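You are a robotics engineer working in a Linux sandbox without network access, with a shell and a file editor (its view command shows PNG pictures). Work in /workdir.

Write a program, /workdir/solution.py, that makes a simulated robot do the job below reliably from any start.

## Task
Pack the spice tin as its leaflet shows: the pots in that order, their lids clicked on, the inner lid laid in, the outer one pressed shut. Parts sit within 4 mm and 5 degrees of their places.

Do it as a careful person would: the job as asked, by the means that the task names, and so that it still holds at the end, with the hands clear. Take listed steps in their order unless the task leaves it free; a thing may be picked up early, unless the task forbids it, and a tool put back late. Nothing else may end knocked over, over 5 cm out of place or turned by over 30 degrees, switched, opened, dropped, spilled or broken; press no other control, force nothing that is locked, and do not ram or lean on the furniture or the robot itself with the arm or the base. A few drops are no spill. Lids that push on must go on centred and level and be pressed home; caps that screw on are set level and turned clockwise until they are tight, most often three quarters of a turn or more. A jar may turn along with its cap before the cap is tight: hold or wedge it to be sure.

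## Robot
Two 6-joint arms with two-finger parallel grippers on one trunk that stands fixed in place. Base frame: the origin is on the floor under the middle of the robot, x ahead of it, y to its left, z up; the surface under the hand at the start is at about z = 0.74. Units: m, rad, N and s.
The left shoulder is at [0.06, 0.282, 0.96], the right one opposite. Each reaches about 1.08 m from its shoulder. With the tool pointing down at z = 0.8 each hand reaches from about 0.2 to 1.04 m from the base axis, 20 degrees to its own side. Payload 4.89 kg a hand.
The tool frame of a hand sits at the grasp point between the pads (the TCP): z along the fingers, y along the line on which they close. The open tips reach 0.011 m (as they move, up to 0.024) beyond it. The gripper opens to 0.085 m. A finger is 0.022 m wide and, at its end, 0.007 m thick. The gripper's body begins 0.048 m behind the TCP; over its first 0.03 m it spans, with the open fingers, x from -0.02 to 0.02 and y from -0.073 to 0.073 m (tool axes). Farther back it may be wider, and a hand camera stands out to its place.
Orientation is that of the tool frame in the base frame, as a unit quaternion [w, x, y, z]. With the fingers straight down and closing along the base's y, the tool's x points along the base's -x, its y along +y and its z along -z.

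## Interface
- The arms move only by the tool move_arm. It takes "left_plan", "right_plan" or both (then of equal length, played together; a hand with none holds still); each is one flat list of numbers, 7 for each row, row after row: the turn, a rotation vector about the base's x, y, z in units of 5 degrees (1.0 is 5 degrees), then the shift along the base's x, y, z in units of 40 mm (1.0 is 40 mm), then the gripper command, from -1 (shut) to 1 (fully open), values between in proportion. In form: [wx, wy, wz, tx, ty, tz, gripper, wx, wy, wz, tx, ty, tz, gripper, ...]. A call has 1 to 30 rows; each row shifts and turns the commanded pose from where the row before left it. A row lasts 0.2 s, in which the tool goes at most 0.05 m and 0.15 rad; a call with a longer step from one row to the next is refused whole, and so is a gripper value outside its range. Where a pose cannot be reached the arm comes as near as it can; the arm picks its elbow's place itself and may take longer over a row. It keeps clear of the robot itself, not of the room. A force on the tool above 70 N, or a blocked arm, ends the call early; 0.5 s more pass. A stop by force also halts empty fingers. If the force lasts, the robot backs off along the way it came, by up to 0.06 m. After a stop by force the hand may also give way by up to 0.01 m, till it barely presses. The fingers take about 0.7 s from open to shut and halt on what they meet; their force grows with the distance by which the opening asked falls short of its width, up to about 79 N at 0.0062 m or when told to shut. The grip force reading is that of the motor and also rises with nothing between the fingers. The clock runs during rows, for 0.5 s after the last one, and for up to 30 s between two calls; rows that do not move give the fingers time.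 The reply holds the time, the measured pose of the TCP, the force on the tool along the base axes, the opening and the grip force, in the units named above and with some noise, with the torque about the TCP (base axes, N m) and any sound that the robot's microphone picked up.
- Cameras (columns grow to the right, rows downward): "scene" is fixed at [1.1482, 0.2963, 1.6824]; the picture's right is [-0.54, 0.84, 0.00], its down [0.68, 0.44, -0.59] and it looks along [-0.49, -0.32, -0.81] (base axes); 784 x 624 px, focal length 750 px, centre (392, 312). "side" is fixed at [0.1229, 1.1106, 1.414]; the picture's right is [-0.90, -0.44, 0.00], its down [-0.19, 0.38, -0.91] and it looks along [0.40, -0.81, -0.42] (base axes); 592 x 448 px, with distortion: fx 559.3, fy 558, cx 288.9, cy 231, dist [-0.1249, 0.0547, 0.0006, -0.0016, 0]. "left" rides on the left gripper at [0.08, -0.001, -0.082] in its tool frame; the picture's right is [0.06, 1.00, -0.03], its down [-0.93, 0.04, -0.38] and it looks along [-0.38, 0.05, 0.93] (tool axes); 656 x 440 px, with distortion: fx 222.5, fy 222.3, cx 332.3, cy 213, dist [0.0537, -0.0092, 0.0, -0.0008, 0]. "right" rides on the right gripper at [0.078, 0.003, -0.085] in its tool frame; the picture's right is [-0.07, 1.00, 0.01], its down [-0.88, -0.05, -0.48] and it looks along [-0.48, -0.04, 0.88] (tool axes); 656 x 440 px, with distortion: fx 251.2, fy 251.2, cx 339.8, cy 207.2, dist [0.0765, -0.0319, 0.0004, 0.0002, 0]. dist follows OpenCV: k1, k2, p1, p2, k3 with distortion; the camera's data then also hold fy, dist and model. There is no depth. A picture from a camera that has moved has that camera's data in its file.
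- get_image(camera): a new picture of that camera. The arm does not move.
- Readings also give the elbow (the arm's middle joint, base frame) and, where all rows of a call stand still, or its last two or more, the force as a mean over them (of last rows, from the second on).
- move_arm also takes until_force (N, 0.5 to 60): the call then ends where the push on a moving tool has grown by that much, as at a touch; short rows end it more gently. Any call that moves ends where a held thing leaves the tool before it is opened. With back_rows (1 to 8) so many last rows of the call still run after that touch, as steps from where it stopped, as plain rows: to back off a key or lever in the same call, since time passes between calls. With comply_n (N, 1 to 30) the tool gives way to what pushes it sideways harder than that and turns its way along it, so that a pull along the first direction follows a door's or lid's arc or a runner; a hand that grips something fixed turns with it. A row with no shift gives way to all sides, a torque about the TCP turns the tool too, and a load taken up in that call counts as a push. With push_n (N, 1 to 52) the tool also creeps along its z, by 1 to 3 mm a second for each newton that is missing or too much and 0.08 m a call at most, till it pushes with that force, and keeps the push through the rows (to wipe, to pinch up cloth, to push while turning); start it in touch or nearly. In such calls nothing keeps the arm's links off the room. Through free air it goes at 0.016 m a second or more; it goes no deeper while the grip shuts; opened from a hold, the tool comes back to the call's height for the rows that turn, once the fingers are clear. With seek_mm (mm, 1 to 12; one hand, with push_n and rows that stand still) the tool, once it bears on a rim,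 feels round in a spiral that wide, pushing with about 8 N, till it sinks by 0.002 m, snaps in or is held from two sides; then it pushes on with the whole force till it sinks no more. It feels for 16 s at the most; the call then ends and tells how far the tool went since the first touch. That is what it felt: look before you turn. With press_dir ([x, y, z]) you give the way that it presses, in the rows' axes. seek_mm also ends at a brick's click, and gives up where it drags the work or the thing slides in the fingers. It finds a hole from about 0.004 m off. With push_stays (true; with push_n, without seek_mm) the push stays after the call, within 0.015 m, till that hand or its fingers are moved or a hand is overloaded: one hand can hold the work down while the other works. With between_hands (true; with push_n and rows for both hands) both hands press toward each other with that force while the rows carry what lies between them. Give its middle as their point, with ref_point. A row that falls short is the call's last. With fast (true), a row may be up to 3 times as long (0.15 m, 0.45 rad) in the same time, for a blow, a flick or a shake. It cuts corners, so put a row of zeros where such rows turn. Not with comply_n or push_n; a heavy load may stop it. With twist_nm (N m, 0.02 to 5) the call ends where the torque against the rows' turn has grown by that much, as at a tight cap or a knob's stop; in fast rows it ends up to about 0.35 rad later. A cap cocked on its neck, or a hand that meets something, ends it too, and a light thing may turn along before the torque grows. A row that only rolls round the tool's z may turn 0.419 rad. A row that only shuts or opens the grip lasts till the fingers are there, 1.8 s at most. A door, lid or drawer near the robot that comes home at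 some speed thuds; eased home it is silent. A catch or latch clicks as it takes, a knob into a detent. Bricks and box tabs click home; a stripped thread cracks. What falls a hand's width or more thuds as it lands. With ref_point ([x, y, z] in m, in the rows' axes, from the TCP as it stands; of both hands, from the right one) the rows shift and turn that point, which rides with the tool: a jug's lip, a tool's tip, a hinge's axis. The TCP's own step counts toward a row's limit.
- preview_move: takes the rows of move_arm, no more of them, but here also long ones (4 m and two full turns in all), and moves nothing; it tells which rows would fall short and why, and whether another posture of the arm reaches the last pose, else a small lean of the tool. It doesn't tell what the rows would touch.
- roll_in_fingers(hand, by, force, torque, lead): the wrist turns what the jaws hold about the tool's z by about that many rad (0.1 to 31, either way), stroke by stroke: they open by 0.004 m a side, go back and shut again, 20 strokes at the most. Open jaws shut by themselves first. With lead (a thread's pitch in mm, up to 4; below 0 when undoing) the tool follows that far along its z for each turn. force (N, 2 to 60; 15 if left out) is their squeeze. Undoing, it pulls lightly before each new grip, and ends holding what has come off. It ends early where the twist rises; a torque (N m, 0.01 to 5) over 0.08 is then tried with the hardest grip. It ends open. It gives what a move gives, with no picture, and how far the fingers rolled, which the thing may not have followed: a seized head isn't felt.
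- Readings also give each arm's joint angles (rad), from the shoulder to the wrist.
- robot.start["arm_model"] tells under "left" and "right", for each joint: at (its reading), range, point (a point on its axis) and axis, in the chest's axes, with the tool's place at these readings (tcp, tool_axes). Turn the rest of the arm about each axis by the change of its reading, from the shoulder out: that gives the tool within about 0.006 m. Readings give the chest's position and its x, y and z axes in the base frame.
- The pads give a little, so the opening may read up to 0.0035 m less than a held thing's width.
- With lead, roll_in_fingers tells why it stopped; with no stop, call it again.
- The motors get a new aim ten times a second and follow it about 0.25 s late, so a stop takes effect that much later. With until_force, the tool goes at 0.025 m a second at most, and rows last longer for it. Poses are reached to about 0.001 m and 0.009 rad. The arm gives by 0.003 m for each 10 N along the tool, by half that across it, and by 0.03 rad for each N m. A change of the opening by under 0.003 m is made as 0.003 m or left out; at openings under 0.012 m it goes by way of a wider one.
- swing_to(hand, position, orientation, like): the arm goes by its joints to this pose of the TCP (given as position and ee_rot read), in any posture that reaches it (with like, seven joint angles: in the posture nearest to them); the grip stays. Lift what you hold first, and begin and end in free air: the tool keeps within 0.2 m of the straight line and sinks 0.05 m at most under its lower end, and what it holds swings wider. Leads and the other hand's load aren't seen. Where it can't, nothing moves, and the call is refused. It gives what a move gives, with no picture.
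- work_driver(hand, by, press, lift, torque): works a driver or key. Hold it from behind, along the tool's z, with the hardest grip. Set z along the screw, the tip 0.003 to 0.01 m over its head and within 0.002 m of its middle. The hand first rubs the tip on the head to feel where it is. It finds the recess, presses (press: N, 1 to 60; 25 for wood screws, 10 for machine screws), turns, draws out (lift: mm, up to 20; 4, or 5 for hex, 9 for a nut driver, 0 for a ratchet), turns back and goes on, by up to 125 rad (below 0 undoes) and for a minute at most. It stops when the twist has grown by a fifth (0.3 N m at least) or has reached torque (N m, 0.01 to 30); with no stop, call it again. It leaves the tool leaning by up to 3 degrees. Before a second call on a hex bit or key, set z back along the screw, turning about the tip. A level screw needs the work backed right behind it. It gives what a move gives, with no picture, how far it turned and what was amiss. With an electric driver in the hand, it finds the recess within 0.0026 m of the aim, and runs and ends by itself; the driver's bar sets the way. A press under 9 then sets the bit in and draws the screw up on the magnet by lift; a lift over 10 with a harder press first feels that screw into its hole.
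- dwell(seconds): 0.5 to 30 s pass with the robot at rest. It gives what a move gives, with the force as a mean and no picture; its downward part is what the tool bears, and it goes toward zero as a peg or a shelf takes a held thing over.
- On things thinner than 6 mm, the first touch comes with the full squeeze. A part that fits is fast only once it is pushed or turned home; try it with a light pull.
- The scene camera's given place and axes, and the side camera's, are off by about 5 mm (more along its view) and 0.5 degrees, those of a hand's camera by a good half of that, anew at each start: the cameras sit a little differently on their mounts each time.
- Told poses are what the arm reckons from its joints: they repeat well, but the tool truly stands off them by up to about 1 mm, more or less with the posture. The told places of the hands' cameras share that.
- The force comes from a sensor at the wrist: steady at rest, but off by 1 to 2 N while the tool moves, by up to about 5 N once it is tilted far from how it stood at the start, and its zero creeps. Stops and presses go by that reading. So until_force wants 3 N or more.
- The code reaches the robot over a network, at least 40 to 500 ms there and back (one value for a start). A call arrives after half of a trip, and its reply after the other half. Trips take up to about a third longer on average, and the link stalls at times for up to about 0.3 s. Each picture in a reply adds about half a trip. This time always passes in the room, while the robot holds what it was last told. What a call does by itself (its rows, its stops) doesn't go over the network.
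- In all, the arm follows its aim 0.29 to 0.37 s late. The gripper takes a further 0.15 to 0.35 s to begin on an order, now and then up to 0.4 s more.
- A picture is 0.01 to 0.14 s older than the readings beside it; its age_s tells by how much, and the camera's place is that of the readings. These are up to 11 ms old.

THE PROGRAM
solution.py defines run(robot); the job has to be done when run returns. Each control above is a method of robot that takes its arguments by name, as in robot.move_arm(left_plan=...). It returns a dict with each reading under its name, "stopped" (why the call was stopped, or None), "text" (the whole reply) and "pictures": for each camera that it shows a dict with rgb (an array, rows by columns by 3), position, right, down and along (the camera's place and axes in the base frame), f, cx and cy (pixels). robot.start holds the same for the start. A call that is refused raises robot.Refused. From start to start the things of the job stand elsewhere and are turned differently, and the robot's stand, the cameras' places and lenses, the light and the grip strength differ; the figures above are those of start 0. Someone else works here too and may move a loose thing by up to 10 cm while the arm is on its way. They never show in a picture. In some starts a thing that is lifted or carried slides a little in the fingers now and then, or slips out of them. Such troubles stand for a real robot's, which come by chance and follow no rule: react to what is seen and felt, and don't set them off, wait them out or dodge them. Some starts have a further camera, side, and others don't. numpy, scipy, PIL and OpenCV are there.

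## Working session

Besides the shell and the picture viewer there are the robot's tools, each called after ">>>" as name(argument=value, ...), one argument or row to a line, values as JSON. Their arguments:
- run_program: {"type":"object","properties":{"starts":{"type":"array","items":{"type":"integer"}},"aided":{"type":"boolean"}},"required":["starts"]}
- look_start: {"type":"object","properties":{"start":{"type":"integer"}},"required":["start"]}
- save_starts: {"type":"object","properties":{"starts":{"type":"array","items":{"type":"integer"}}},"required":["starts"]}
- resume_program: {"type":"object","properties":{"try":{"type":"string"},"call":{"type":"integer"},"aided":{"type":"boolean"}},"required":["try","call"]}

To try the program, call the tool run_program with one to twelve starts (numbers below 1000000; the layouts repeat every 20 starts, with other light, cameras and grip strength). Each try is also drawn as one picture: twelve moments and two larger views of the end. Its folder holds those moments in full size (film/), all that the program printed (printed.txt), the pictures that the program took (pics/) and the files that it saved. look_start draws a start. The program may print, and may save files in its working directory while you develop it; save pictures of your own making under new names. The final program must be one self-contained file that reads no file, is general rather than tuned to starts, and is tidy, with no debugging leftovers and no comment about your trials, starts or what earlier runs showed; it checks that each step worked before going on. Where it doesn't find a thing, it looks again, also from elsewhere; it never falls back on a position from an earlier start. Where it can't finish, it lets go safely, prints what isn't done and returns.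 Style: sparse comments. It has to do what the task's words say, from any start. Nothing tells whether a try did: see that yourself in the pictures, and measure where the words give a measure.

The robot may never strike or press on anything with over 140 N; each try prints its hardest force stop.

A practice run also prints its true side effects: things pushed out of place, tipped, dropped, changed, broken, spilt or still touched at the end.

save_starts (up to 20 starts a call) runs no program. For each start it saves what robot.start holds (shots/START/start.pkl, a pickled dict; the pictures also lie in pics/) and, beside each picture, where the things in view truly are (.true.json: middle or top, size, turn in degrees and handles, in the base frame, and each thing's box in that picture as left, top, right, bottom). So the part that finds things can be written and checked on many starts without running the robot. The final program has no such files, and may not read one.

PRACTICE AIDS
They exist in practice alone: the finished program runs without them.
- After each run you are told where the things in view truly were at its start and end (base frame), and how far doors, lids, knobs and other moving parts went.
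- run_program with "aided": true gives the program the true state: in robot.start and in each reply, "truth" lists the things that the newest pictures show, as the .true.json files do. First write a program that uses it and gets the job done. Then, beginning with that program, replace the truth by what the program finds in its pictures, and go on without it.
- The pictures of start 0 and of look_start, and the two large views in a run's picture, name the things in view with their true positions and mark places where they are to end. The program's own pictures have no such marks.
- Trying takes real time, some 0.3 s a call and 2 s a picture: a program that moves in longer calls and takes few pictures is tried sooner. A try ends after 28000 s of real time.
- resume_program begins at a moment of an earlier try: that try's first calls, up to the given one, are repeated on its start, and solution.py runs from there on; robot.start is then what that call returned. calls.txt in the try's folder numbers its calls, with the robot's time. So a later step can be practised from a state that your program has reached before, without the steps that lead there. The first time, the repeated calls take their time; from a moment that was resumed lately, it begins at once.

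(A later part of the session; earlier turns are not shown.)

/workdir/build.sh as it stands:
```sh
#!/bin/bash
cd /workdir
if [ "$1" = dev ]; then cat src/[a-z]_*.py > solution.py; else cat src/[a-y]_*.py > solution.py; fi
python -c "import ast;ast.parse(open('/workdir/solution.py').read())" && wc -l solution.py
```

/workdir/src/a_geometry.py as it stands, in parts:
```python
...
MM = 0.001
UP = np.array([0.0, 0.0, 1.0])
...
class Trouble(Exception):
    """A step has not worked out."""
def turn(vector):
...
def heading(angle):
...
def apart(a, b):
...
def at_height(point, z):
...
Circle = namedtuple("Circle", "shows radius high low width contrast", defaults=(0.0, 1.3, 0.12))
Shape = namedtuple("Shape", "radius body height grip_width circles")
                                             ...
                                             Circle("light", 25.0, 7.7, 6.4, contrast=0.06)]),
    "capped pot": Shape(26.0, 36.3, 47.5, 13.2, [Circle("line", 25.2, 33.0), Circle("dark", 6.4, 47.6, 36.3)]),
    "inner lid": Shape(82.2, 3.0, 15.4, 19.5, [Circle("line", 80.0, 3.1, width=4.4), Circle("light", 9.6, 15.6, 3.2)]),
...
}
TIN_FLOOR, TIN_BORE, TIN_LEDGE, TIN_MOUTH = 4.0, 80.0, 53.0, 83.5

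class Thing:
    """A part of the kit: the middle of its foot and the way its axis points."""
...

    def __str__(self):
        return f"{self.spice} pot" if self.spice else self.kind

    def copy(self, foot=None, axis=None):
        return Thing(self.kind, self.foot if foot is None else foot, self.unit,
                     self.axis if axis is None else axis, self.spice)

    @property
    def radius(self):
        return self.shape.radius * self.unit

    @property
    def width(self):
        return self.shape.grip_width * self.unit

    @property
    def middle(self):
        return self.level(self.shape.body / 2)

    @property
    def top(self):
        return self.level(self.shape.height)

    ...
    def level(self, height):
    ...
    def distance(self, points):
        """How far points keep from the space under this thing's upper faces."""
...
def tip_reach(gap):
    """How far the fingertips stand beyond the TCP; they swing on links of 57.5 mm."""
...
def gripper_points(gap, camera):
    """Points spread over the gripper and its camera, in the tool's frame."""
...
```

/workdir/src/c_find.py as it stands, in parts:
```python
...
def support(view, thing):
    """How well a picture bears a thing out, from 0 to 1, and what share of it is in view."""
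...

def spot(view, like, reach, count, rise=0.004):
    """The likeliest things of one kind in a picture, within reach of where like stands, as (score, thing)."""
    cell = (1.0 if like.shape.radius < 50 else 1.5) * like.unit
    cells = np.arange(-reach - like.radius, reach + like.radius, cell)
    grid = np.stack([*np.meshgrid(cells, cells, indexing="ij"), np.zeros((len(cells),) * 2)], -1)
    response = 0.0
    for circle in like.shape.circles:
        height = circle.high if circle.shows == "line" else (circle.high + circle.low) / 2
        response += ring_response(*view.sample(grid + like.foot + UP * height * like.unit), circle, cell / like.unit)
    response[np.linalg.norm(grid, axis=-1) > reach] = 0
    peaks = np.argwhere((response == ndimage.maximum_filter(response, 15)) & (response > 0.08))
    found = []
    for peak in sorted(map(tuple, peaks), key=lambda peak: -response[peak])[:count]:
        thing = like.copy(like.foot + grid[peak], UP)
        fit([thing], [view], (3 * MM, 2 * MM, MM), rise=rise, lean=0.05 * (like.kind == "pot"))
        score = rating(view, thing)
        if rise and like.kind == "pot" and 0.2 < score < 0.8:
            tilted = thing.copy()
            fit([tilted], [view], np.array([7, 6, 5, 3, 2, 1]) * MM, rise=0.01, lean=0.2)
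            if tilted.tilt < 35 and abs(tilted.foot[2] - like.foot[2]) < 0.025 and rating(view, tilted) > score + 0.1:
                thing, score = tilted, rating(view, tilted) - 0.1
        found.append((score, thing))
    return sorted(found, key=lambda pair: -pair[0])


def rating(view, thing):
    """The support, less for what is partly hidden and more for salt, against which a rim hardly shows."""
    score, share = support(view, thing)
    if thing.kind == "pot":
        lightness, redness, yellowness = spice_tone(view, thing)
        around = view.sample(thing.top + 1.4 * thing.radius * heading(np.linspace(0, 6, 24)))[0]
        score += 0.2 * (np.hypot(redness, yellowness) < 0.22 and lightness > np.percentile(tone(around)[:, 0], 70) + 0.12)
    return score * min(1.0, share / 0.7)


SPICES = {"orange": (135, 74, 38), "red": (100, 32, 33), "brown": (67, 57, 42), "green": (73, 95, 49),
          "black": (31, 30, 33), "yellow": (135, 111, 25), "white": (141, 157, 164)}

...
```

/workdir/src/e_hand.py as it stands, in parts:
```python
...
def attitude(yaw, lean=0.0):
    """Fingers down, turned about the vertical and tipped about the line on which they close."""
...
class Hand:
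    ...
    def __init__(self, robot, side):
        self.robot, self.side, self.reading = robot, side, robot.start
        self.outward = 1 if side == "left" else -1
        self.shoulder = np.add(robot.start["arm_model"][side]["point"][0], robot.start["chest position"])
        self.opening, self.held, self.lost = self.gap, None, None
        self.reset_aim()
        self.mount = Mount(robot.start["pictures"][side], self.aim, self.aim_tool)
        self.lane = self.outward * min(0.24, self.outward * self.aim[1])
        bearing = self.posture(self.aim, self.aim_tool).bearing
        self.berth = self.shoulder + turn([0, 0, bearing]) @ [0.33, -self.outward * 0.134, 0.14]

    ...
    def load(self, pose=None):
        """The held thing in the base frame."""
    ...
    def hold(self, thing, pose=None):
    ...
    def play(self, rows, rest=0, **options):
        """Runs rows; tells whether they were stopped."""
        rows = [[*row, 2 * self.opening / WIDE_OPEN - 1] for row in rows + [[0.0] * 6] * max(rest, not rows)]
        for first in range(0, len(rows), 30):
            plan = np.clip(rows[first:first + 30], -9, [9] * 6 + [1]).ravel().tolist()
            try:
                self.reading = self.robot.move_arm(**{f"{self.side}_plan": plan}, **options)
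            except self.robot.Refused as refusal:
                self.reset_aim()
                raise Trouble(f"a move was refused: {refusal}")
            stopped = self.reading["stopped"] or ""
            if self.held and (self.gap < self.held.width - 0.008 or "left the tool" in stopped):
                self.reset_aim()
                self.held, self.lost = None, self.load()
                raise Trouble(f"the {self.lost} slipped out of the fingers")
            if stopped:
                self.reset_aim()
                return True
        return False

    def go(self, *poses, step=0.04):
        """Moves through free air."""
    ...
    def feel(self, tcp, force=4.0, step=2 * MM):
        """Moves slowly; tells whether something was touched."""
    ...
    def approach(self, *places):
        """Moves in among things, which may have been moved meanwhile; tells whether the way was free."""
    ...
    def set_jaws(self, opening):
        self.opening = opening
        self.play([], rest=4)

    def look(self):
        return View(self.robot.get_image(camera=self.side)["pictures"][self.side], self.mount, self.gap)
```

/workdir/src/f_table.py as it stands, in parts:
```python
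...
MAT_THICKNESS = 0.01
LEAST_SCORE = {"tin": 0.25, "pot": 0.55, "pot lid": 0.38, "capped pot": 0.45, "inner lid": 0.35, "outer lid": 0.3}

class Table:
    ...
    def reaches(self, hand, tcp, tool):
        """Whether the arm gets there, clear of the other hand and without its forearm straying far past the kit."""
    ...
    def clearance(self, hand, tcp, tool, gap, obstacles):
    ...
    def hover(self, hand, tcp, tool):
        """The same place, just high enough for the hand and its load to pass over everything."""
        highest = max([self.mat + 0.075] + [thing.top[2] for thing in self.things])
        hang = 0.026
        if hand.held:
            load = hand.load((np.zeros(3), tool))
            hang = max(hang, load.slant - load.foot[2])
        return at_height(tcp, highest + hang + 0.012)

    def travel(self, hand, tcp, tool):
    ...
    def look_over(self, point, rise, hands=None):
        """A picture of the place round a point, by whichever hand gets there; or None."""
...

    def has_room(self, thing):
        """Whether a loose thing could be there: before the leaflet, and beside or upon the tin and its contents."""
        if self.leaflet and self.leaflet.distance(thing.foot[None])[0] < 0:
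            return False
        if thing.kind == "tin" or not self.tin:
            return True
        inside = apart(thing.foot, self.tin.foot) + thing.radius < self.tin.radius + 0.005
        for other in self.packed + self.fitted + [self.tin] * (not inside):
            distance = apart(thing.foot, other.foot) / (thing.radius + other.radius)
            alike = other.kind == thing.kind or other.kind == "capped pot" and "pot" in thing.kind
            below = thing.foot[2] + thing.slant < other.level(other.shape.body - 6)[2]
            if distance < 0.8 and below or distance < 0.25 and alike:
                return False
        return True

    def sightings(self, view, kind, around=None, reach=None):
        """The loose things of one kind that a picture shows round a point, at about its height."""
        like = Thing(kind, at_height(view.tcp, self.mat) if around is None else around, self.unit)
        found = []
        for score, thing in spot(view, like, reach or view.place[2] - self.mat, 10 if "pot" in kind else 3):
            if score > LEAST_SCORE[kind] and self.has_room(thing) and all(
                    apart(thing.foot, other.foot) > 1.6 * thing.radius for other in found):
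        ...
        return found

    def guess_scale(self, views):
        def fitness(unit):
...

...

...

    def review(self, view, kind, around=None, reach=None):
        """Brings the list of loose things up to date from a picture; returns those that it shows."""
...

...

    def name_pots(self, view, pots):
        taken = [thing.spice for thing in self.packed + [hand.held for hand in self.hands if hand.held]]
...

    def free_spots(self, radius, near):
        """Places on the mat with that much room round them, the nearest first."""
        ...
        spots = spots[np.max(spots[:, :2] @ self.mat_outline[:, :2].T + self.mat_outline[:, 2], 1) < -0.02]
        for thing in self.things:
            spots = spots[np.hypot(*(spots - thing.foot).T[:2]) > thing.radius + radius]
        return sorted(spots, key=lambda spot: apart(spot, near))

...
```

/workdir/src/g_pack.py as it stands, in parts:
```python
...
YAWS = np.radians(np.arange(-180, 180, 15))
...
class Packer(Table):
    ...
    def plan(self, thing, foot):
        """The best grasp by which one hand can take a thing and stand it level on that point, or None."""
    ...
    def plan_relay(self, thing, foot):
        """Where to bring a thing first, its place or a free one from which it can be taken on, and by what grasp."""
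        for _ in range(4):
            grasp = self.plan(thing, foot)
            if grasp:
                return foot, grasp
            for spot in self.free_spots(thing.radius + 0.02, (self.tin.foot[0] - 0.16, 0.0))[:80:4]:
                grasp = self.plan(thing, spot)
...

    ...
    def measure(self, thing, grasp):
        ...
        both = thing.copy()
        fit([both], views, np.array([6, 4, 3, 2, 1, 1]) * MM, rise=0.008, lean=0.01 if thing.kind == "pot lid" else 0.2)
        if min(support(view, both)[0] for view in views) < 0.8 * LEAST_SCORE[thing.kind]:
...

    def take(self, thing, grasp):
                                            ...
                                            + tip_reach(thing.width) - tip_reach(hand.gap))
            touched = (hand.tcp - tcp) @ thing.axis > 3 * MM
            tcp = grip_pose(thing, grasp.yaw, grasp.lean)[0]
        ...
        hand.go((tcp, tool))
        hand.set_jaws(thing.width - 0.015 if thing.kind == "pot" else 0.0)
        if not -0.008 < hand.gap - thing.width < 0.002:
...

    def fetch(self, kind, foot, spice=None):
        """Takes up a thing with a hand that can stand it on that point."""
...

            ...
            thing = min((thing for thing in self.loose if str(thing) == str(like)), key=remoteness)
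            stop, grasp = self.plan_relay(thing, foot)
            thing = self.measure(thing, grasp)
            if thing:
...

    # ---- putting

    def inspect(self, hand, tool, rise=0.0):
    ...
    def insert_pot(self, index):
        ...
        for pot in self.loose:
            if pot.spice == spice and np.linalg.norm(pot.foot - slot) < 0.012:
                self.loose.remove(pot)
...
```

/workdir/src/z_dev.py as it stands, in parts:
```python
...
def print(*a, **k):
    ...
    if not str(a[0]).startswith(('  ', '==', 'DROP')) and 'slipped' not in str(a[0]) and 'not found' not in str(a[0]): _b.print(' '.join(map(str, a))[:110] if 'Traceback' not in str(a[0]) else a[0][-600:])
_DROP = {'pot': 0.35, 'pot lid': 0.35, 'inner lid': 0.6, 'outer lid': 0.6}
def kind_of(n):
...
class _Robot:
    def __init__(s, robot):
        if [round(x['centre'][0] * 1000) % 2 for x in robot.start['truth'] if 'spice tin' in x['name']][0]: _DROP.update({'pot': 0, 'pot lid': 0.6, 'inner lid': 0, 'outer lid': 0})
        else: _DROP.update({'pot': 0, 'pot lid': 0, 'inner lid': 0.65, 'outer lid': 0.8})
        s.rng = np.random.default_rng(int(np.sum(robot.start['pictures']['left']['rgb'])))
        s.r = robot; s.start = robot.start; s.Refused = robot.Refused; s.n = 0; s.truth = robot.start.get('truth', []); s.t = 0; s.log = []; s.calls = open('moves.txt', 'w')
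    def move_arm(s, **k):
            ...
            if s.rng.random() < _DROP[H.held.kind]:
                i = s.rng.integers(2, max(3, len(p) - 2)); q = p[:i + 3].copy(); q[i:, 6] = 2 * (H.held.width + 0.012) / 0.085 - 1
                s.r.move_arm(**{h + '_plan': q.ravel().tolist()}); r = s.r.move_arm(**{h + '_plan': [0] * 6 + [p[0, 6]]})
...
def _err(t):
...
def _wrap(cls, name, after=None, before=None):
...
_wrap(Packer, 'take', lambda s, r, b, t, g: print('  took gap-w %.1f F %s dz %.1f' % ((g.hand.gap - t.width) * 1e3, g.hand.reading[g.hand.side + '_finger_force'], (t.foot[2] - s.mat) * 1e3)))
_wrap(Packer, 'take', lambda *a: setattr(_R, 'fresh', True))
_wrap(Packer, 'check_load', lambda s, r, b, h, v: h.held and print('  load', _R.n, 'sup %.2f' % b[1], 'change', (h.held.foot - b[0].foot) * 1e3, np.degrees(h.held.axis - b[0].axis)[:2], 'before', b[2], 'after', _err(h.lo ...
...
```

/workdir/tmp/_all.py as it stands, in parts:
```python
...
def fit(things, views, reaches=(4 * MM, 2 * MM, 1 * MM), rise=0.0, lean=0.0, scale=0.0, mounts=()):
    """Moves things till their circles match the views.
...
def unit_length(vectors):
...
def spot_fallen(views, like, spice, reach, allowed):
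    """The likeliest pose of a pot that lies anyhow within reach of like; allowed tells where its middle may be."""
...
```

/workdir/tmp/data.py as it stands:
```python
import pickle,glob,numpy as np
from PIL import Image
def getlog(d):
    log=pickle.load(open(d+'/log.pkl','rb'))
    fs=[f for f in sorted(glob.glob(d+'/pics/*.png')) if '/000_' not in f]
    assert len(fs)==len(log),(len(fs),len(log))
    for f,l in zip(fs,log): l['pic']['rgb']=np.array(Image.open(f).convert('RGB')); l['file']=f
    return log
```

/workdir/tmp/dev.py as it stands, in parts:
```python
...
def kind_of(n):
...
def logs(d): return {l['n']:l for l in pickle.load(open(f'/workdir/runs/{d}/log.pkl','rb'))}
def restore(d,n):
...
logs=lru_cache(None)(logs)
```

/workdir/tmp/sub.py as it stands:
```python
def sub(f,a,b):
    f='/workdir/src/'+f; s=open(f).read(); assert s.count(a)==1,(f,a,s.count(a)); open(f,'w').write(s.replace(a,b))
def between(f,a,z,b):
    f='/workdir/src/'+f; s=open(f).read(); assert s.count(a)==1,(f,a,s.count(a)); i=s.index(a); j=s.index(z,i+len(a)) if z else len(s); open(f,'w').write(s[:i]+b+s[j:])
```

```bash
cd /workdir && cat > tmp/e1.py <<'E'
exec(open('/workdir/tmp/sub.py').read())
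sub('a_geometry.py','''    "capped pot": Shape(''','''    "pot lid knob": Shape(25.2, 8.3, 19.5, 13.2, [Circle("dark", 6.4, 19.6, 8.3, contrast=0.2)]),
    "upturned pot": Shape(26.0, 33.4, 33.4, 52.0, [Circle("light", 23.8, 33.4, 33.4, contrast=0.2)]),
    "capped pot": Shape(''')
sub('a_geometry.py','''if self.spice else self.kind
''','''if self.spice else self.kind.replace(" knob", "")
''')
sub('a_geometry.py','''    @property
    def frame(self):''','''    @property
    def span(self):
        """The heights of its lowest and its highest point."""
        ends = self.foot[2], self.level(self.shape.body)[2]
        return min(ends) - self.slant, max(max(ends) + self.slant, self.top[2])

    @property
    def frame(self):''')
sub('c_find.py','def spot(view, like, reach, count, rise=0.004):','def spot(view, like, reach, count, rise=0.004, askew=False):')
between('c_find.py','''        if rise and like.kind == "pot" and 0.2''','''def rating''','''        if rise and like.kind == "pot" and 0.2 < score < 0.8:
            tilted = refit_tilted(view, thing, UP, (7, 6, 5, 3, 2, 1))
            if tilted.tilt < 35 and abs(tilted.foot[2] - like.foot[2]) < 0.025 and rating(view, tilted) > score + 0.1:
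                thing, score = tilted, rating(view, tilted) - 0.1
        elif askew and like.kind in BIG_LIDS and score < 0.55:
            axes = [UP] + [turn(0.45 * way) @ UP for way in heading(np.arange(8) * np.pi / 4)]
            tilted = max((refit_tilted(view, thing, axis, (14, 10, 8, 6, 4, 3, 2, 1)) for axis in axes),
                         key=partial(rating, view))
            if tilted.tilt < 45 and abs(tilted.foot[2] - like.foot[2]) < 0.025 and rating(view, tilted) > score + 0.1:
                thing, score = tilted, rating(view, tilted)
        found.append((score, thing))
    return sorted(found, key=lambda pair: -pair[0])


def refit_tilted(view, thing, axis, reaches):
    tilted = thing.copy(thing.top - axis * thing.shape.height * thing.unit, axis)
    fit([tilted], [view], np.array(reaches) * MM, rise=1.4 * reaches[0] * MM, lean=0.2)
    return tilted


''')
sub('a_geometry.py','''TIN_FLOOR, TIN_BORE''','''BIG_LIDS = ("inner lid", "outer lid")
TIN_FLOOR, TIN_BORE''')
sub('e_hand.py','self.gap < self.held.width - 0.008 or','self.gap < self.closed_on - 0.006 or')
sub('e_hand.py','''        self.play([], rest=4)
''','''        self.play([], rest=4)
        self.closed_on = self.gap
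''')
sub('e_hand.py','''        self.opening, self.held, self.lost = self.gap, None, None
''','''        self.opening = self.closed_on = self.gap
        self.held = self.lost = None
''')
sub('f_table.py','''"pot lid": 0.38, "capped pot": 0.45, "inner lid"''','''"pot lid": 0.38, "pot lid knob": 0.6, "upturned pot": 0.7,
               "capped pot": 0.45, "inner lid"''')
between('f_table.py','''        highest = max([self.mat''','''        return at_height(tcp, highest''','''        highest = max([self.mat + 0.075] + [thing.span[1] for thing in self.things])
        hang = max(0.026, -hand.load((np.zeros(3), tool)).span[0] if hand.held else 0.0)
''')
between('f_table.py','''        like = Thing(kind, at_height(view.tcp, self.mat) if''','''            if score > LEAST''','''        foot = at_height(view.tcp, self.mat) if around is None else around
        if "pot lid" in kind:
            # The clear plate can be made out against the mat only.
            kind = "pot lid knob" if foot[2] > self.mat + 0.025 else "pot lid"
        found = []
        for score, thing in spot(view, Thing(kind, foot, self.unit), reach or view.place[2] - self.mat,
                                 10 if "pot" in kind else 3, askew=around is not None):
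''')
sub('f_table.py','''        for other in self.packed + self.fitted + [self.tin] * (not inside):
''','''        if thing.kind == "pot lid knob" and apart(thing.foot, self.tin.foot) > self.tin.radius:
            return False
        for other in self.packed + self.fitted + [self.tin] * (not inside):
''')
between('f_table.py','''        found = []
        for thing in self.sightings(view, kind, around, reach):''','''    def name_pots''','''        def mistaken(lid, other):
            beside = np.linalg.norm(np.cross(other.top - lid.top, unit_length(lid.top - view.place)))
            return str(other) != "pot lid" and beside < other.width / 2 + 0.005 and (
                other.kind == "capped pot" or other in self.loose and support(view, other)[0] > 0.2)

        found = [thing for thing in self.sightings(view, kind, around, reach) if apart(thing.foot, self.tin.foot) < 0.6]
        if kind == "pot":
            found = self.name_pots(view, found)
        elif kind in BIG_LIDS:
            found = found[:1]
        else:
            found = [lid for lid in found if not any(mistaken(lid, other) for other in self.things)]
        for thing in found:
            same = [other for other in self.loose if str(other) == str(thing)
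                    and (str(thing) != "pot lid" or apart(thing.foot, other.foot) < 1.5 * thing.radius)]
            thing.score = max([thing.score] + [other.score for other in same])
            self.loose = [other for other in self.loose if other not in same] + [thing]
        return found

    def review_fallen(self, views, like, reach):
        """Returns this pot, entered as loose, if the pictures show it lying on its side or on its rim."""
        def allowed(middles):
            gaps = [np.linalg.norm(middles - pot.middle, axis=1) - 1.2 * pot.radius for pot in self.things if pot.spice]
            return np.min(gaps + [self.leaflet.distance(middles) - 0.01, 0.035 - abs(middles[:, 2] - self.mat - 0.04)], 0) > 0

        self.loose = [other for other in self.loose if other.spice != like.spice]
        score, pot = spot_fallen(views, like, self.tones[like.spice], reach, allowed)
        if score < 0.52:
            bases = [base for base in self.sightings(views[-1], "upturned pot", at_height(like.middle, self.mat), reach)
                     if all(apart(base.foot, other.foot) > other.radius for other in self.loose)]
            if not bases:
                return None
            fit(bases[:1], views, rise=0.008)
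            pot = like.copy(bases[0].top, -UP)
        self.loose.append(pot)
        return pot

    def search(self, like, *first):
        """Looks till one more thing like this is known, however and on whatever it lies."""
        def known():
            return sum(str(thing) == str(like) for thing in self.loose)

        before = known()
        for view in self.sweep(*first):
            below = at_height((view.tcp + view.place) / 2, self.mat)
            for height in (0, 18, 38, TIN_LEDGE, 66):
                self.review(view, like.kind, below + UP * height * self.unit)
                if known() > before:
                    return
            if like.kind == "pot" and self.review_fallen([view], like.copy(below + UP * 0.01, UP), 0.18):
                return
        raise Trouble(f"the {like} was not found")

''')
sub('g_pack.py','''            grasp = self.plan(thing, foot)
            if grasp:
                return foot, grasp
''','''            grasp = self.plan(thing, foot)
            if grasp and thing.kind != "pot lid knob":
                return foot, grasp
''')
sub('g_pack.py','''        fit([both], views, np.array([6, 4, 3, 2, 1, 1]) * MM, rise=0.008, lean=0.01 if thing.kind == "pot lid" else 0.2)''',
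'''        fit([both], views, np.array([6, 4, 3, 2, 1, 1]) * MM, rise=0.008, lean=0.01 if str(thing) == "pot lid" else 0.2)''')
sub('g_pack.py','''            touched = (hand.tcp - tcp) @ thing.axis > 3 * MM''','''            touched = (hand.tcp - tcp) @ thing.axis > 5.5 * MM''')
between('g_pack.py','''        hand.set_jaws(thing.width - 0.015 if''','''    def fetch''','''        self.close_on(hand, thing, thing.width)
        hand.held.foot[1] = 0.0
        hand.go((tcp + UP * 0.015, tool), step=0.008)

    def close_on(self, hand, thing, width):
        hand.set_jaws(width - 0.015 if thing.kind == "pot" else 0.0)
        if not -0.008 < hand.gap - width < 0.002:
            hand.set_jaws(width + 0.014)
            raise Trouble(f"the fingers missed the {thing}")
        hand.hold(thing if thing.spice else Thing(str(thing), thing.foot, thing.unit, thing.axis))
        self.loose = [other for other in self.loose if other is not thing]

''')
between('g_pack.py','''            stop, grasp = self.plan_relay(thing, foot)''','''            thing = self.measure''','''            if thing.kind == "pot" and thing.tilt > 35:
                self.right_pot(thing)
                continue
            stop, grasp = self.plan_relay(thing, foot)
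''')
sub('g_pack.py','''    # ---- putting
''','''    # ---- righting a pot that has fallen over

    def fallen_grips(self, pot):
        """Ways to grip it from above, by its flanks or its ends, and to tip it on; the roomiest first."""
        angle = np.radians(min(pot.tilt - 20, 52) if pot.tilt < 160 else 72)
        others, grips = [thing for thing in self.things if thing is not pot], []
        yaws = YAWS + np.arctan2(pot.axis[1], pot.axis[0])
        for hand, yaw, lean, sign in product(self.hands, yaws, (0.0, 0.4, -0.4), (1, -1)):
            tool = attitude(yaw, lean)
            if abs(tool[:, 1] @ pot.axis) < 0.1:
                width, hinge, tips = pot.width, tool[:, 1], 0.01 * pot.axis[2] * pot.axis + 0.004 * tool[:, 2]
            elif abs(tool[:, 1] @ pot.axis) > 0.97 and not lean:
                width, hinge, tips = pot.shape.height * pot.unit, tool[:, 0], UP * pot.radius / 2
            else:
                continue
            tcp, tipping = pot.middle + tips - tool[:, 2] * tip_reach(width), turn(sign * angle * hinge)
            steepness = -(tipping @ tool)[2, 2]
            if (tipping @ pot.axis)[2] > pot.axis[2] and steepness > 0.55 and self.reaches(hand, tcp + UP * 0.1, tool):
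                room = self.clearance(hand, tcp, tool, width + 0.008, others)
                if room > -MM:
                    grips.append((min(room, 0.005) + 0.002 * steepness, Righting(hand, tcp, tool, width, tipping)))
        return [grip for _, grip in sorted(grips, key=lambda pair: -pair[0])]

    def plan_righting(self, pot):
        """A grip, and the tool's pose with the pot tipped onto its edge at a free place."""
        others = [thing for thing in self.things if thing is not pot]
        spots = self.free_spots(pot.radius + 0.02, (self.tin.foot[0] - 0.16, 0.0), others)[:90:3]
        for grip, spot, aside in product(self.fallen_grips(pot), spots, (0.0, 0.5, -0.5, 1.0, -1.0)):
            fingers = grip.tipping @ grip.tool[:, 2]
            turned = turn(UP * (aside - np.arctan2(fingers[1], fingers[0]))) @ grip.tipping
            tipped = pot.copy(turned @ (pot.foot - pot.middle), turned @ pot.axis)
            tcp, tool = spot - UP * tipped.span[0] + turned @ (grip.tcp - pot.middle), turned @ grip.tool
            points = gripper_points(round(grip.width + 0.008, 3), tuple(grip.hand.mount.place)) @ tool.T + tcp
            if (points[:, 2].min() > self.mat + 0.008 and self.reaches(grip.hand, tcp, tool)
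                    and self.clearance(grip.hand, tcp, tool, grip.width + 0.008, others) > 0.008):
                return grip, tcp, tool
        raise Trouble(f"there is no way to right the {pot}")

    def right_pot(self, pot):
        """Tips a pot over its edge on the mat: from its rim onto its side, or from its side onto its foot."""
        views = [self.look_over(pot.middle + [-0.02, aside, 0], 0.04) for aside in (0.04, -0.04)]
        pot = self.review_fallen(views, pot, 0.04) if all(views) else pot
        if pot is None or pot.tilt < 25:
            return
        (hand, start, start_tool, width, _), tcp, tool = self.plan_righting(pot)
        hand.opening = width + 0.008
        self.travel(hand, self.hover(hand, start, start_tool), start_tool)
        if not hand.approach(start):
            raise Trouble(f"the fingers met something over the {pot}")
        self.close_on(hand, pot, width)
        try:
            hand.go((start + UP * 0.03, start_tool), step=0.008)
            self.travel(hand, self.hover(hand, tcp, tool), tool)
        finally:
            if hand.held:
                hand.feel(at_height(hand.aim, self.mat), force=3.5, step=4 * MM)
                pot, hand.held = hand.load(), None
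                hand.set_jaws(width + 0.008)
                hand.go((hand.aim - 0.035 * hand.aim_tool[:, 2], hand.aim_tool), step=0.005)
        self.search(pot, at_height(pot.middle, self.mat))

    # ---- putting
''')
sub('g_pack.py','''LEANS = ''','''Righting = namedtuple("Righting", "hand tcp tool width tipping")
LEANS = ''')
sub('g_pack.py','''np.linalg.norm(pot.foot - slot) < 0.012:''','''np.linalg.norm(pot.foot - slot) < 0.012 and pot.tilt < 6:''')
sub('f_table.py','def free_spots(self, radius, near):','def free_spots(self, radius, near, obstacles=None):')
sub('f_table.py','''        for thing in self.things:
            spots = spots[''','''        for thing in obstacles or self.things:
            spots = spots[''')
E
python tmp/e1.py && ./build.sh dev && cat > tmp/t7.py <<'E'
exec(open('/workdir/tmp/dev.py').read())
import re
from multiprocessing import Pool
cv2.setNumThreads(1)
def job(d):
    out=''
    for m in re.findall(r'DROP (\d+) (\w+ \w+)',open(f'runs/{d}/dev.txt').read())[-1:]:
        ks=[k for k in logs(d) if k>int(m[0])][:4]; kind=kind_of(m[1])
        P=restore(d,ks[0])[0]; used=[]
        def sweep(*a):
            for k in ks:
                _,h,v,T=restore(d,k); used.append(k); yield v
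        P.sweep=sweep; t0=time.time()
        try: P.search(Thing(kind,P.tin.foot,P.unit,spice=m[1].split()[0] if kind=='pot' else None))
        except Trouble as e: out+=f'{d} {e}'; continue
        x=P.loose[-1]
        t=[np.linalg.norm(x.level(x.shape.height/2)-y['centre']) for k in ks for y in logs(d)[k]['truth'] if kind_of(y['name'])==kind]
        out+=f'{d} {x.kind} views {len(used)} {time.time()-t0:.1f}s tilt {x.tilt:.0f} score {x.score:.2f} err {min(t+[1])*1e3:.0f}'
        if kind=='pot' and x.tilt>35:
            t0=time.time()
            try:
                g,tcp,tool=P.plan_righting(x); out+=f' n {len(P.fallen_grips(x))} {g.hand.side} w {g.width*1e3:.0f} z {g.tool[:,2]} -> {tcp-P.tin.foot} z {tool[:,2]} x {tool[:,0]} {time.time()-t0:.1f}s'
            except Trouble as e: out+=f' {e} {len(P.fallen_grips(x))}'
        elif kind!='pot':
            s,g=P.plan_relay(x,P.tin.level(58) if kind!='pot lid' else P.packed[-1].level(28)); out+=f' {s-P.tin.foot} {g.hand.side} {g.lean:.2f}'
    return out
for o in Pool(2).map(job,[f'016_start{s}' for s in (0,1,2,3,5,6,7,8)]+[f'017_start{s}' for s in (0,3,7,8)],1): print(o)
E
OMP_NUM_THREADS=1 python tmp/t7.py
```

```text
1657 solution.py
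016_start0 pot views 1 4.6s tilt 180 score 1.00 err 5 n 80 right w 52 z [ 0.34  0.19 -0.92] -> [-0.09 -0.12  0.04] z [ 0.66 -0.36 -0.65] x [ 0.57 -0.31  0.76] 0.1s
016_start1 pot views 1 5.0s tilt 90 score 1.00 err 2 n 7 right w 36 z [ 0.  0. -1.] -> [-0.19  0.    0.05] z [ 0.69  0.38 -0.62] x [-0.48  0.88 -0.  ] 0.0s
016_start2 pot views 1 4.4s tilt 89 score 1.00 err 2 n 6 right w 53 z [ 0.28  0.27 -0.92] -> [-0.17  0.13  0.04] z [ 0.26  0.41 -0.87] x [0.47 0.74 0.49] 0.0s
016_start3 pot views 1 0.8s tilt 10 score 0.63 err 141
016_start5 pot views 1 4.7s tilt 90 score 1.00 err 2 n 4 right w 60 z [ 0.36  0.16 -0.92] -> [-0.17 -0.04  0.05] z [ 0.49  0.   -0.87] x [0.87 0.   0.49] 0.0s
016_start6 pot views 1 4.6s tilt 90 score 1.00 err 0 n 4 right w 34 z [ 0.  0. -1.] -> [-0.1  -0.13  0.05] z [ 0.69  0.38 -0.62] x [-0.48  0.88 -0.  ] 0.0s
016_start7 pot views 2 9.7s tilt 89 score 1.00 err 10 there is no way to right the orange pot 0
016_start8 pot views 1 4.6s tilt 87 score 1.00 err 6 n 2 right w 35 z [ 0.  0. -1.] -> [-0.19  0.08  0.05] z [ 0.79 -0.   -0.62] x [-0.  1. -0.] 0.0s
017_start0 pot lid knob views 1 0.6s tilt 0 score 0.84 err 3 [-0.16 -0.03  0.  ] left 0.00
017_start3 inner lid views 1 1.2s tilt 31 score 0.41 err 41 [0.   0.   0.06] right 0.17
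017_start7 outer lid views 1 2.7s tilt 10 score 0.63 err 1000 [0.   0.   0.06] right 0.00
017_start8 outer lid views 1 1.2s tilt 30 score 0.75 err 1000 [0.   0.   0.06] right 0.26
```

```bash
cd /workdir && cat > tmp/e1.py <<'E'
exec(open('/workdir/tmp/sub.py').read())
between('f_table.py','''    def has_room(self''','''        if thing.kind == "tin" or not self.tin''','''    def has_room(self, view, thing):
        """Whether a loose thing could be there: clear of the leaflet, and beside or upon the tin and its contents."""
        ray = thing.top - view.place
        if self.leaflet and self.leaflet.distance(view.place + ray[None] * (self.mat - view.place[2]) / ray[2])[0] < 0:
            return False
''')
between('f_table.py','''    def sightings(self''','''    def guess_scale''','''    def sightings(self, view, kind, around=None, reach=None, heights=(0,)):
        """The loose things of one kind that a picture shows round a point, at about these heights over it."""
        candidates, found = [], []
        for height in heights:
            foot = (at_height(view.tcp, self.mat) if around is None else around) + UP * height * self.unit
            if "pot lid" in kind:
                # The clear plate cannot be made out against the tin.
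                kind = "pot lid knob" if foot[2] > self.mat + 0.025 else "pot lid"
            candidates += spot(view, Thing(kind, foot, self.unit), reach or view.place[2] - self.mat,
                               10 if "pot" in kind else 3, askew=around is not None)
        for score, thing in sorted(candidates, key=lambda pair: -pair[0]):
            if score > LEAST_SCORE[thing.kind] and self.has_room(view, thing) and all(
                    apart(thing.foot, other.foot) > 1.6 * thing.radius for other in found):
                thing.score = score
                found.append(thing)
        return found

''')
sub('f_table.py','def review(self, view, kind, around=None, reach=None):','def review(self, view, kind, *where):')
sub('f_table.py','self.sightings(view, kind, around, reach) if','self.sightings(view, kind, *where) if')
between('f_table.py','''            for height in (0, 18, 38''','''        raise Trouble(f"the {like} was not''','''            self.review(view, like.kind, below, 0.2, (0, 18, 38, TIN_LEDGE, 66))
            if known() == before and like.kind == "pot":
                self.review_fallen([view], like.copy(below + UP * 0.01, UP), 0.18)
            if known() > before:
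                return
''')
sub('c_find.py','''    return sorted(found, key=lambda pair: -pair[0])
''','''    return found
''')
sub('c_find.py','''within reach of where like stands, as (score, thing)."""''','''within reach of where like stands, as (score, thing)."""''')
E
python tmp/e1.py && sed -i "s|            t0=time.time()\$|            t0=time.time(); x=P.review_fallen([restore(d,k)[2] for k in (ks[1],ks[3] if s7 else ks[0])],x,0.04); out+=' 2v %.0f tilt %.0f'%(min(np.linalg.norm(x.middle-y['centre']) for k in ks for y in logs(d)[k]['truth'])*1e3,x.tilt)|; s|^    out=''|    out=''; s7=d[-1] in '7'|" tmp/t7.py && OMP_NUM_THREADS=1 python tmp/t7.py | cut -c1-110
```

```text
multiprocessing.pool.RemoteTraceback: 
"""
Traceback (most recent call last):
  File "/workdir/tmp/t7.py", line 20, in job
    t0=time.time(); x=P.review_fallen([restore(d,k)[2] for k in (ks[1],ks[3] if s7 else ks[0])],x,0.04); out+=' 2v %.0f tilt %.0f'%(min(np.linalg.norm(x.middle-y['centre']) for k in ks for y in logs(d)[k]['truth'])*1e3,x.tilt)
                                                                                                                                    ~~~^^^^^^^^^^^^^^^^^^^^^^^^^^^^^^^^^^^^^^^^^^^^^^^^^^^^^^^^^^^^^^^^^^^^^^^^^^^^^^^
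  File "/workdir/tmp/t7.py", line 20, in <genexpr>
    t0=time.time(); x=P.review_fallen([restore(d,k)[2] for k in (ks[1],ks[3] if s7 else ks[0])],x,0.04); out+=' 2v %.0f tilt %.0f'%(min(np.linalg.norm(x.middle-y['centre']) for k in ks for y in logs(d)[k]['truth'])*1e3,x.tilt)
                                                                                                                                                       ^^^^^^^^
AttributeError: 'NoneType' object has no attribute 'middle'
"""

The above exception was the direct cause of the following exception:

Traceback (most recent call last):
  File "/workdir/tmp/t7.py", line 27, in <module>
    for o in Pool(2).map(job,[f'016_start{s}' for s in (0,1,2,3,5,6,7,8)]+[f'017_start{s}' for s in (0,3,7,8)],1): print(o)
             ~~~~~~~~~~~^^^^^^^^^^^^^^^^^^^^^^^^^^^^^^^^^^^^^^^^^^^^^^^^^^^^^^^^^^^^^^^^^^^^^^^^^^^^^^^^^^^^^^^^^
AttributeError: 'NoneType' object has no attribute 'middle'
```

```bash
cd /workdir && sed -i "s|x,0.04); out+=|x,0.04)\n            if x is None: return out+' 2v None'\n            out+=|" tmp/t7.py && OMP_NUM_THREADS=1 python tmp/t7.py 2>&1 | tail -12 | cut -c1-120
```

```text
016_start0 pot views 1 4.4s tilt 180 score 1.00 err 5 2v 4 tilt 180 n 80 right w 52 z [ 0.34  0.19 -0.92] -> [-0.09 -0.1
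016_start1 pot views 1 4.3s tilt 90 score 1.00 err 2 2v 1 tilt 90 n 7 right w 36 z [ 0.  0. -1.] -> [-0.19  0.    0.05] 
016_start2 pot views 1 4.0s tilt 89 score 1.00 err 2 2v 3 tilt 92 n 6 right w 53 z [ 0.28  0.27 -0.92] -> [-0.17  0.13  
016_start3 pot views 1 4.1s tilt 89 score 1.00 err 6 2v 2 tilt 90 n 12 right w 54 z [ 0.39 -0.02 -0.92] -> [-0.17 -0.03 
016_start5 pot views 1 3.9s tilt 90 score 1.00 err 2 2v None
016_start6 pot views 1 4.0s tilt 90 score 1.00 err 0 2v 1 tilt 91 n 4 right w 34 z [ 0.  0. -1.] -> [-0.1  -0.13  0.05] 
016_start7 pot views 2 7.8s tilt 89 score 1.00 err 10 2v 6 tilt 89 n 4 right w 37 z [ 0.  0. -1.] -> [-0.19  0.08  0.06]
016_start8 pot views 1 4.0s tilt 88 score 1.00 err 7 2v 9 tilt 88 there is no way to right the brown pot 0
017_start0 pot lid knob views 1 0.4s tilt 0 score 0.89 err 4 [-0.16 -0.03  0.  ] left 0.00
017_start3 inner lid views 1 2.6s tilt 12 score 0.48 err 2 [0.   0.   0.06] right 0.00
017_start7 outer lid views 1 2.8s tilt 10 score 0.65 err 1000 [0.   0.   0.06] right 0.00
017_start8 outer lid views 1 2.7s tilt 30 score 0.75 err 1000 [0.   0.   0.06] right 0.26
```

```bash
cd /workdir && cat > tmp/t8.py <<'E'
exec(open('/workdir/tmp/dev.py').read())
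import re
for d in sorted(glob.glob('runs/015*'))+['runs/017_start3']:
    d=d[5:]; txt=open(f'runs/{d}/dev.txt').read(); o=d
    ns=re.findall(r'  lid (\d+)',txt) or [min(k for k in logs(d) if k>int(re.findall(r'DROP (\d+)',txt)[-1]))]
    for n,kind,hh in zip(ns,BIG_LIDS,(53,58.5)):
        P,h,v,T=restore(d,int(n)); like=Thing(kind,P.tin.level(hh),P.unit)
        for a in (False,True):
            s,x=max(spot(v,like,0.06,3,askew=a),key=lambda p:p[0]); o+=' %.2f t%.0f'%(s,x.tilt)
        o+=' |'
    print(o)
E
python tmp/t8.py
```

```text
015_start12 0.67 t0 0.76 t1 | 0.72 t0 0.72 t0 |
015_start13 0.65 t0 0.65 t0 | 0.63 t0 0.63 t0 |
015_start14 0.73 t0 0.73 t0 | 0.70 t0 0.70 t0 |
015_start15 0.52 t0 0.52 t0 | 0.67 t0 0.67 t0 |
015_start16 0.58 t0 0.58 t0 | 0.66 t0 0.74 t0 |
015_start17 0.69 t0 0.69 t0 | 0.79 t0 0.79 t0 |
015_start18 0.85 t0 0.85 t0 | 0.61 t0 0.61 t0 |
015_start19 0.76 t0 0.80 t1 | 0.64 t0 0.66 t0 |
015_start29 0.70 t0 0.74 t0 | 0.71 t0 0.73 t0 |
015_start4 0.54 t0 0.54 t0 | 0.66 t0 0.66 t0 |
017_start3 0.42 t0 0.42 t0 |
```

```bash
cd /workdir && cat > tmp/e1.py <<'E'
exec(open('/workdir/tmp/sub.py').read())
between('c_find.py','''        score = rating(view, thing)
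''','''def rating''','''        score, tilted = rating(view, thing), []
        if rise and like.kind == "pot" and 0.2 < score < 0.8:
            tilted = [refit_tilted(view, thing, UP, (7, 6, 5, 3, 2, 1))]
        elif askew and like.kind in BIG_LIDS and score < 0.55:
            axes = [UP] + [turn(0.45 * way) @ UP for way in heading(np.arange(8) * np.pi / 4)]
            tilted = [refit_tilted(view, thing, axis, (14, 10, 8, 6, 4, 3, 2, 1)) for axis in axes]
        options = [(rating(view, other) - 0.1, other) for other in tilted
                   if other.tilt < 40 and abs(other.foot[2] - like.foot[2]) < 0.025]
        found.append(max([(score, thing)] + options, key=lambda pair: pair[0]))
    return found


def refit_tilted(view, thing, axis, reaches):
    tilted = thing.copy(thing.top - axis * thing.shape.height * thing.unit, axis)
    fit([tilted], [view], np.array(reaches) * MM, rise=1.4 * reaches[0] * MM, lean=0.2)
    return tilted


''')
sub('f_table.py','''        if score < 0.52:
''','''        if score < 0.35 + 0.17 / len(views):
''')
sub('f_table.py','''        self.loose.append(pot)
        return pot
''','''        floor = self.tin.level(TIN_FLOOR)[2] if apart(pot.middle, self.tin.foot) < self.tin.radius else 0.0
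        pot.foot[2] += max(0.0, floor - pot.span[0])
        self.loose.append(pot)
        return pot
''')
sub('g_pack.py','''pot.middle + [-0.02, aside, 0], 0.04) for aside in (0.04, -0.04)]''','''pot.middle + [x, y, 0], 0.05) for x, y in ((-0.03, 0.05), (-0.03, -0.05), (0.01, 0.0))]''')
sub('g_pack.py','''thing.tilt > 35:''','''thing.tilt > 40:''')
between('z_dev.py','''        if [round(x['centre']''','''        s.rng = np''','')
sub('z_dev.py',"{'pot': 0.35, 'pot lid': 0.35, 'inner lid': 0.6, 'outer lid': 0.6}","{'pot': 0.4, 'pot lid': 0.35, 'inner lid': 0.7, 'outer lid': 0.7}")
sub('z_dev.py',"s.rng.integers(2, max(3, len(p) - 2))","s.rng.integers(len(p) // 2, max(len(p) // 2 + 1, len(p) - 2))")
sub('z_dev.py',"_wrap(Packer, 'take', lambda *a: setattr(_R, 'fresh', True))","""_wrap(Packer, 'attempt', before=lambda *a: setattr(_R, 'fresh', True))
_wrap(Packer, 'review_fallen', lambda s, r, b, v, *a: print('  FALLEN', _R.n, len(v), r and _err(r)))
_wrap(Packer, 'plan_righting', lambda s, r, b, p: print('  RIGHT', _R.n, r[0].hand.side, 'w %.0f' % (r[0].width * 1e3), r[0].tool[:, 2], r[2][:, 2]))""")
E
python tmp/e1.py && ./build.sh dev && OMP_NUM_THREADS=1 python tmp/t7.py 2>&1 | tail -12 | cut -c1-100 | grep -E "start[378]|Error"
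```

```text
1658 solution.py
016_start3 pot views 1 3.8s tilt 89 score 1.00 err 2 2v 1 tilt 91 n 12 right w 54 z [ 0.39 -0.02 -0.
016_start7 pot views 2 7.7s tilt 89 score 1.00 err 3 2v 3 tilt 89 n 4 right w 37 z [ 0.  0. -1.] -> 
016_start8 pot views 1 4.0s tilt 88 score 1.00 err 3 2v 3 tilt 88 n 2 right w 35 z [ 0.  0. -1.] -> 
017_start3 inner lid views 1 2.6s tilt 0 score 0.43 err 1 [0.   0.   0.06] right 0.00
017_start7 outer lid views 1 2.8s tilt 10 score 0.55 err 1000 [0.   0.   0.06] right 0.00
017_start8 outer lid views 1 2.5s tilt 30 score 0.65 err 1000 [0.   0.   0.06] right 0.26
```

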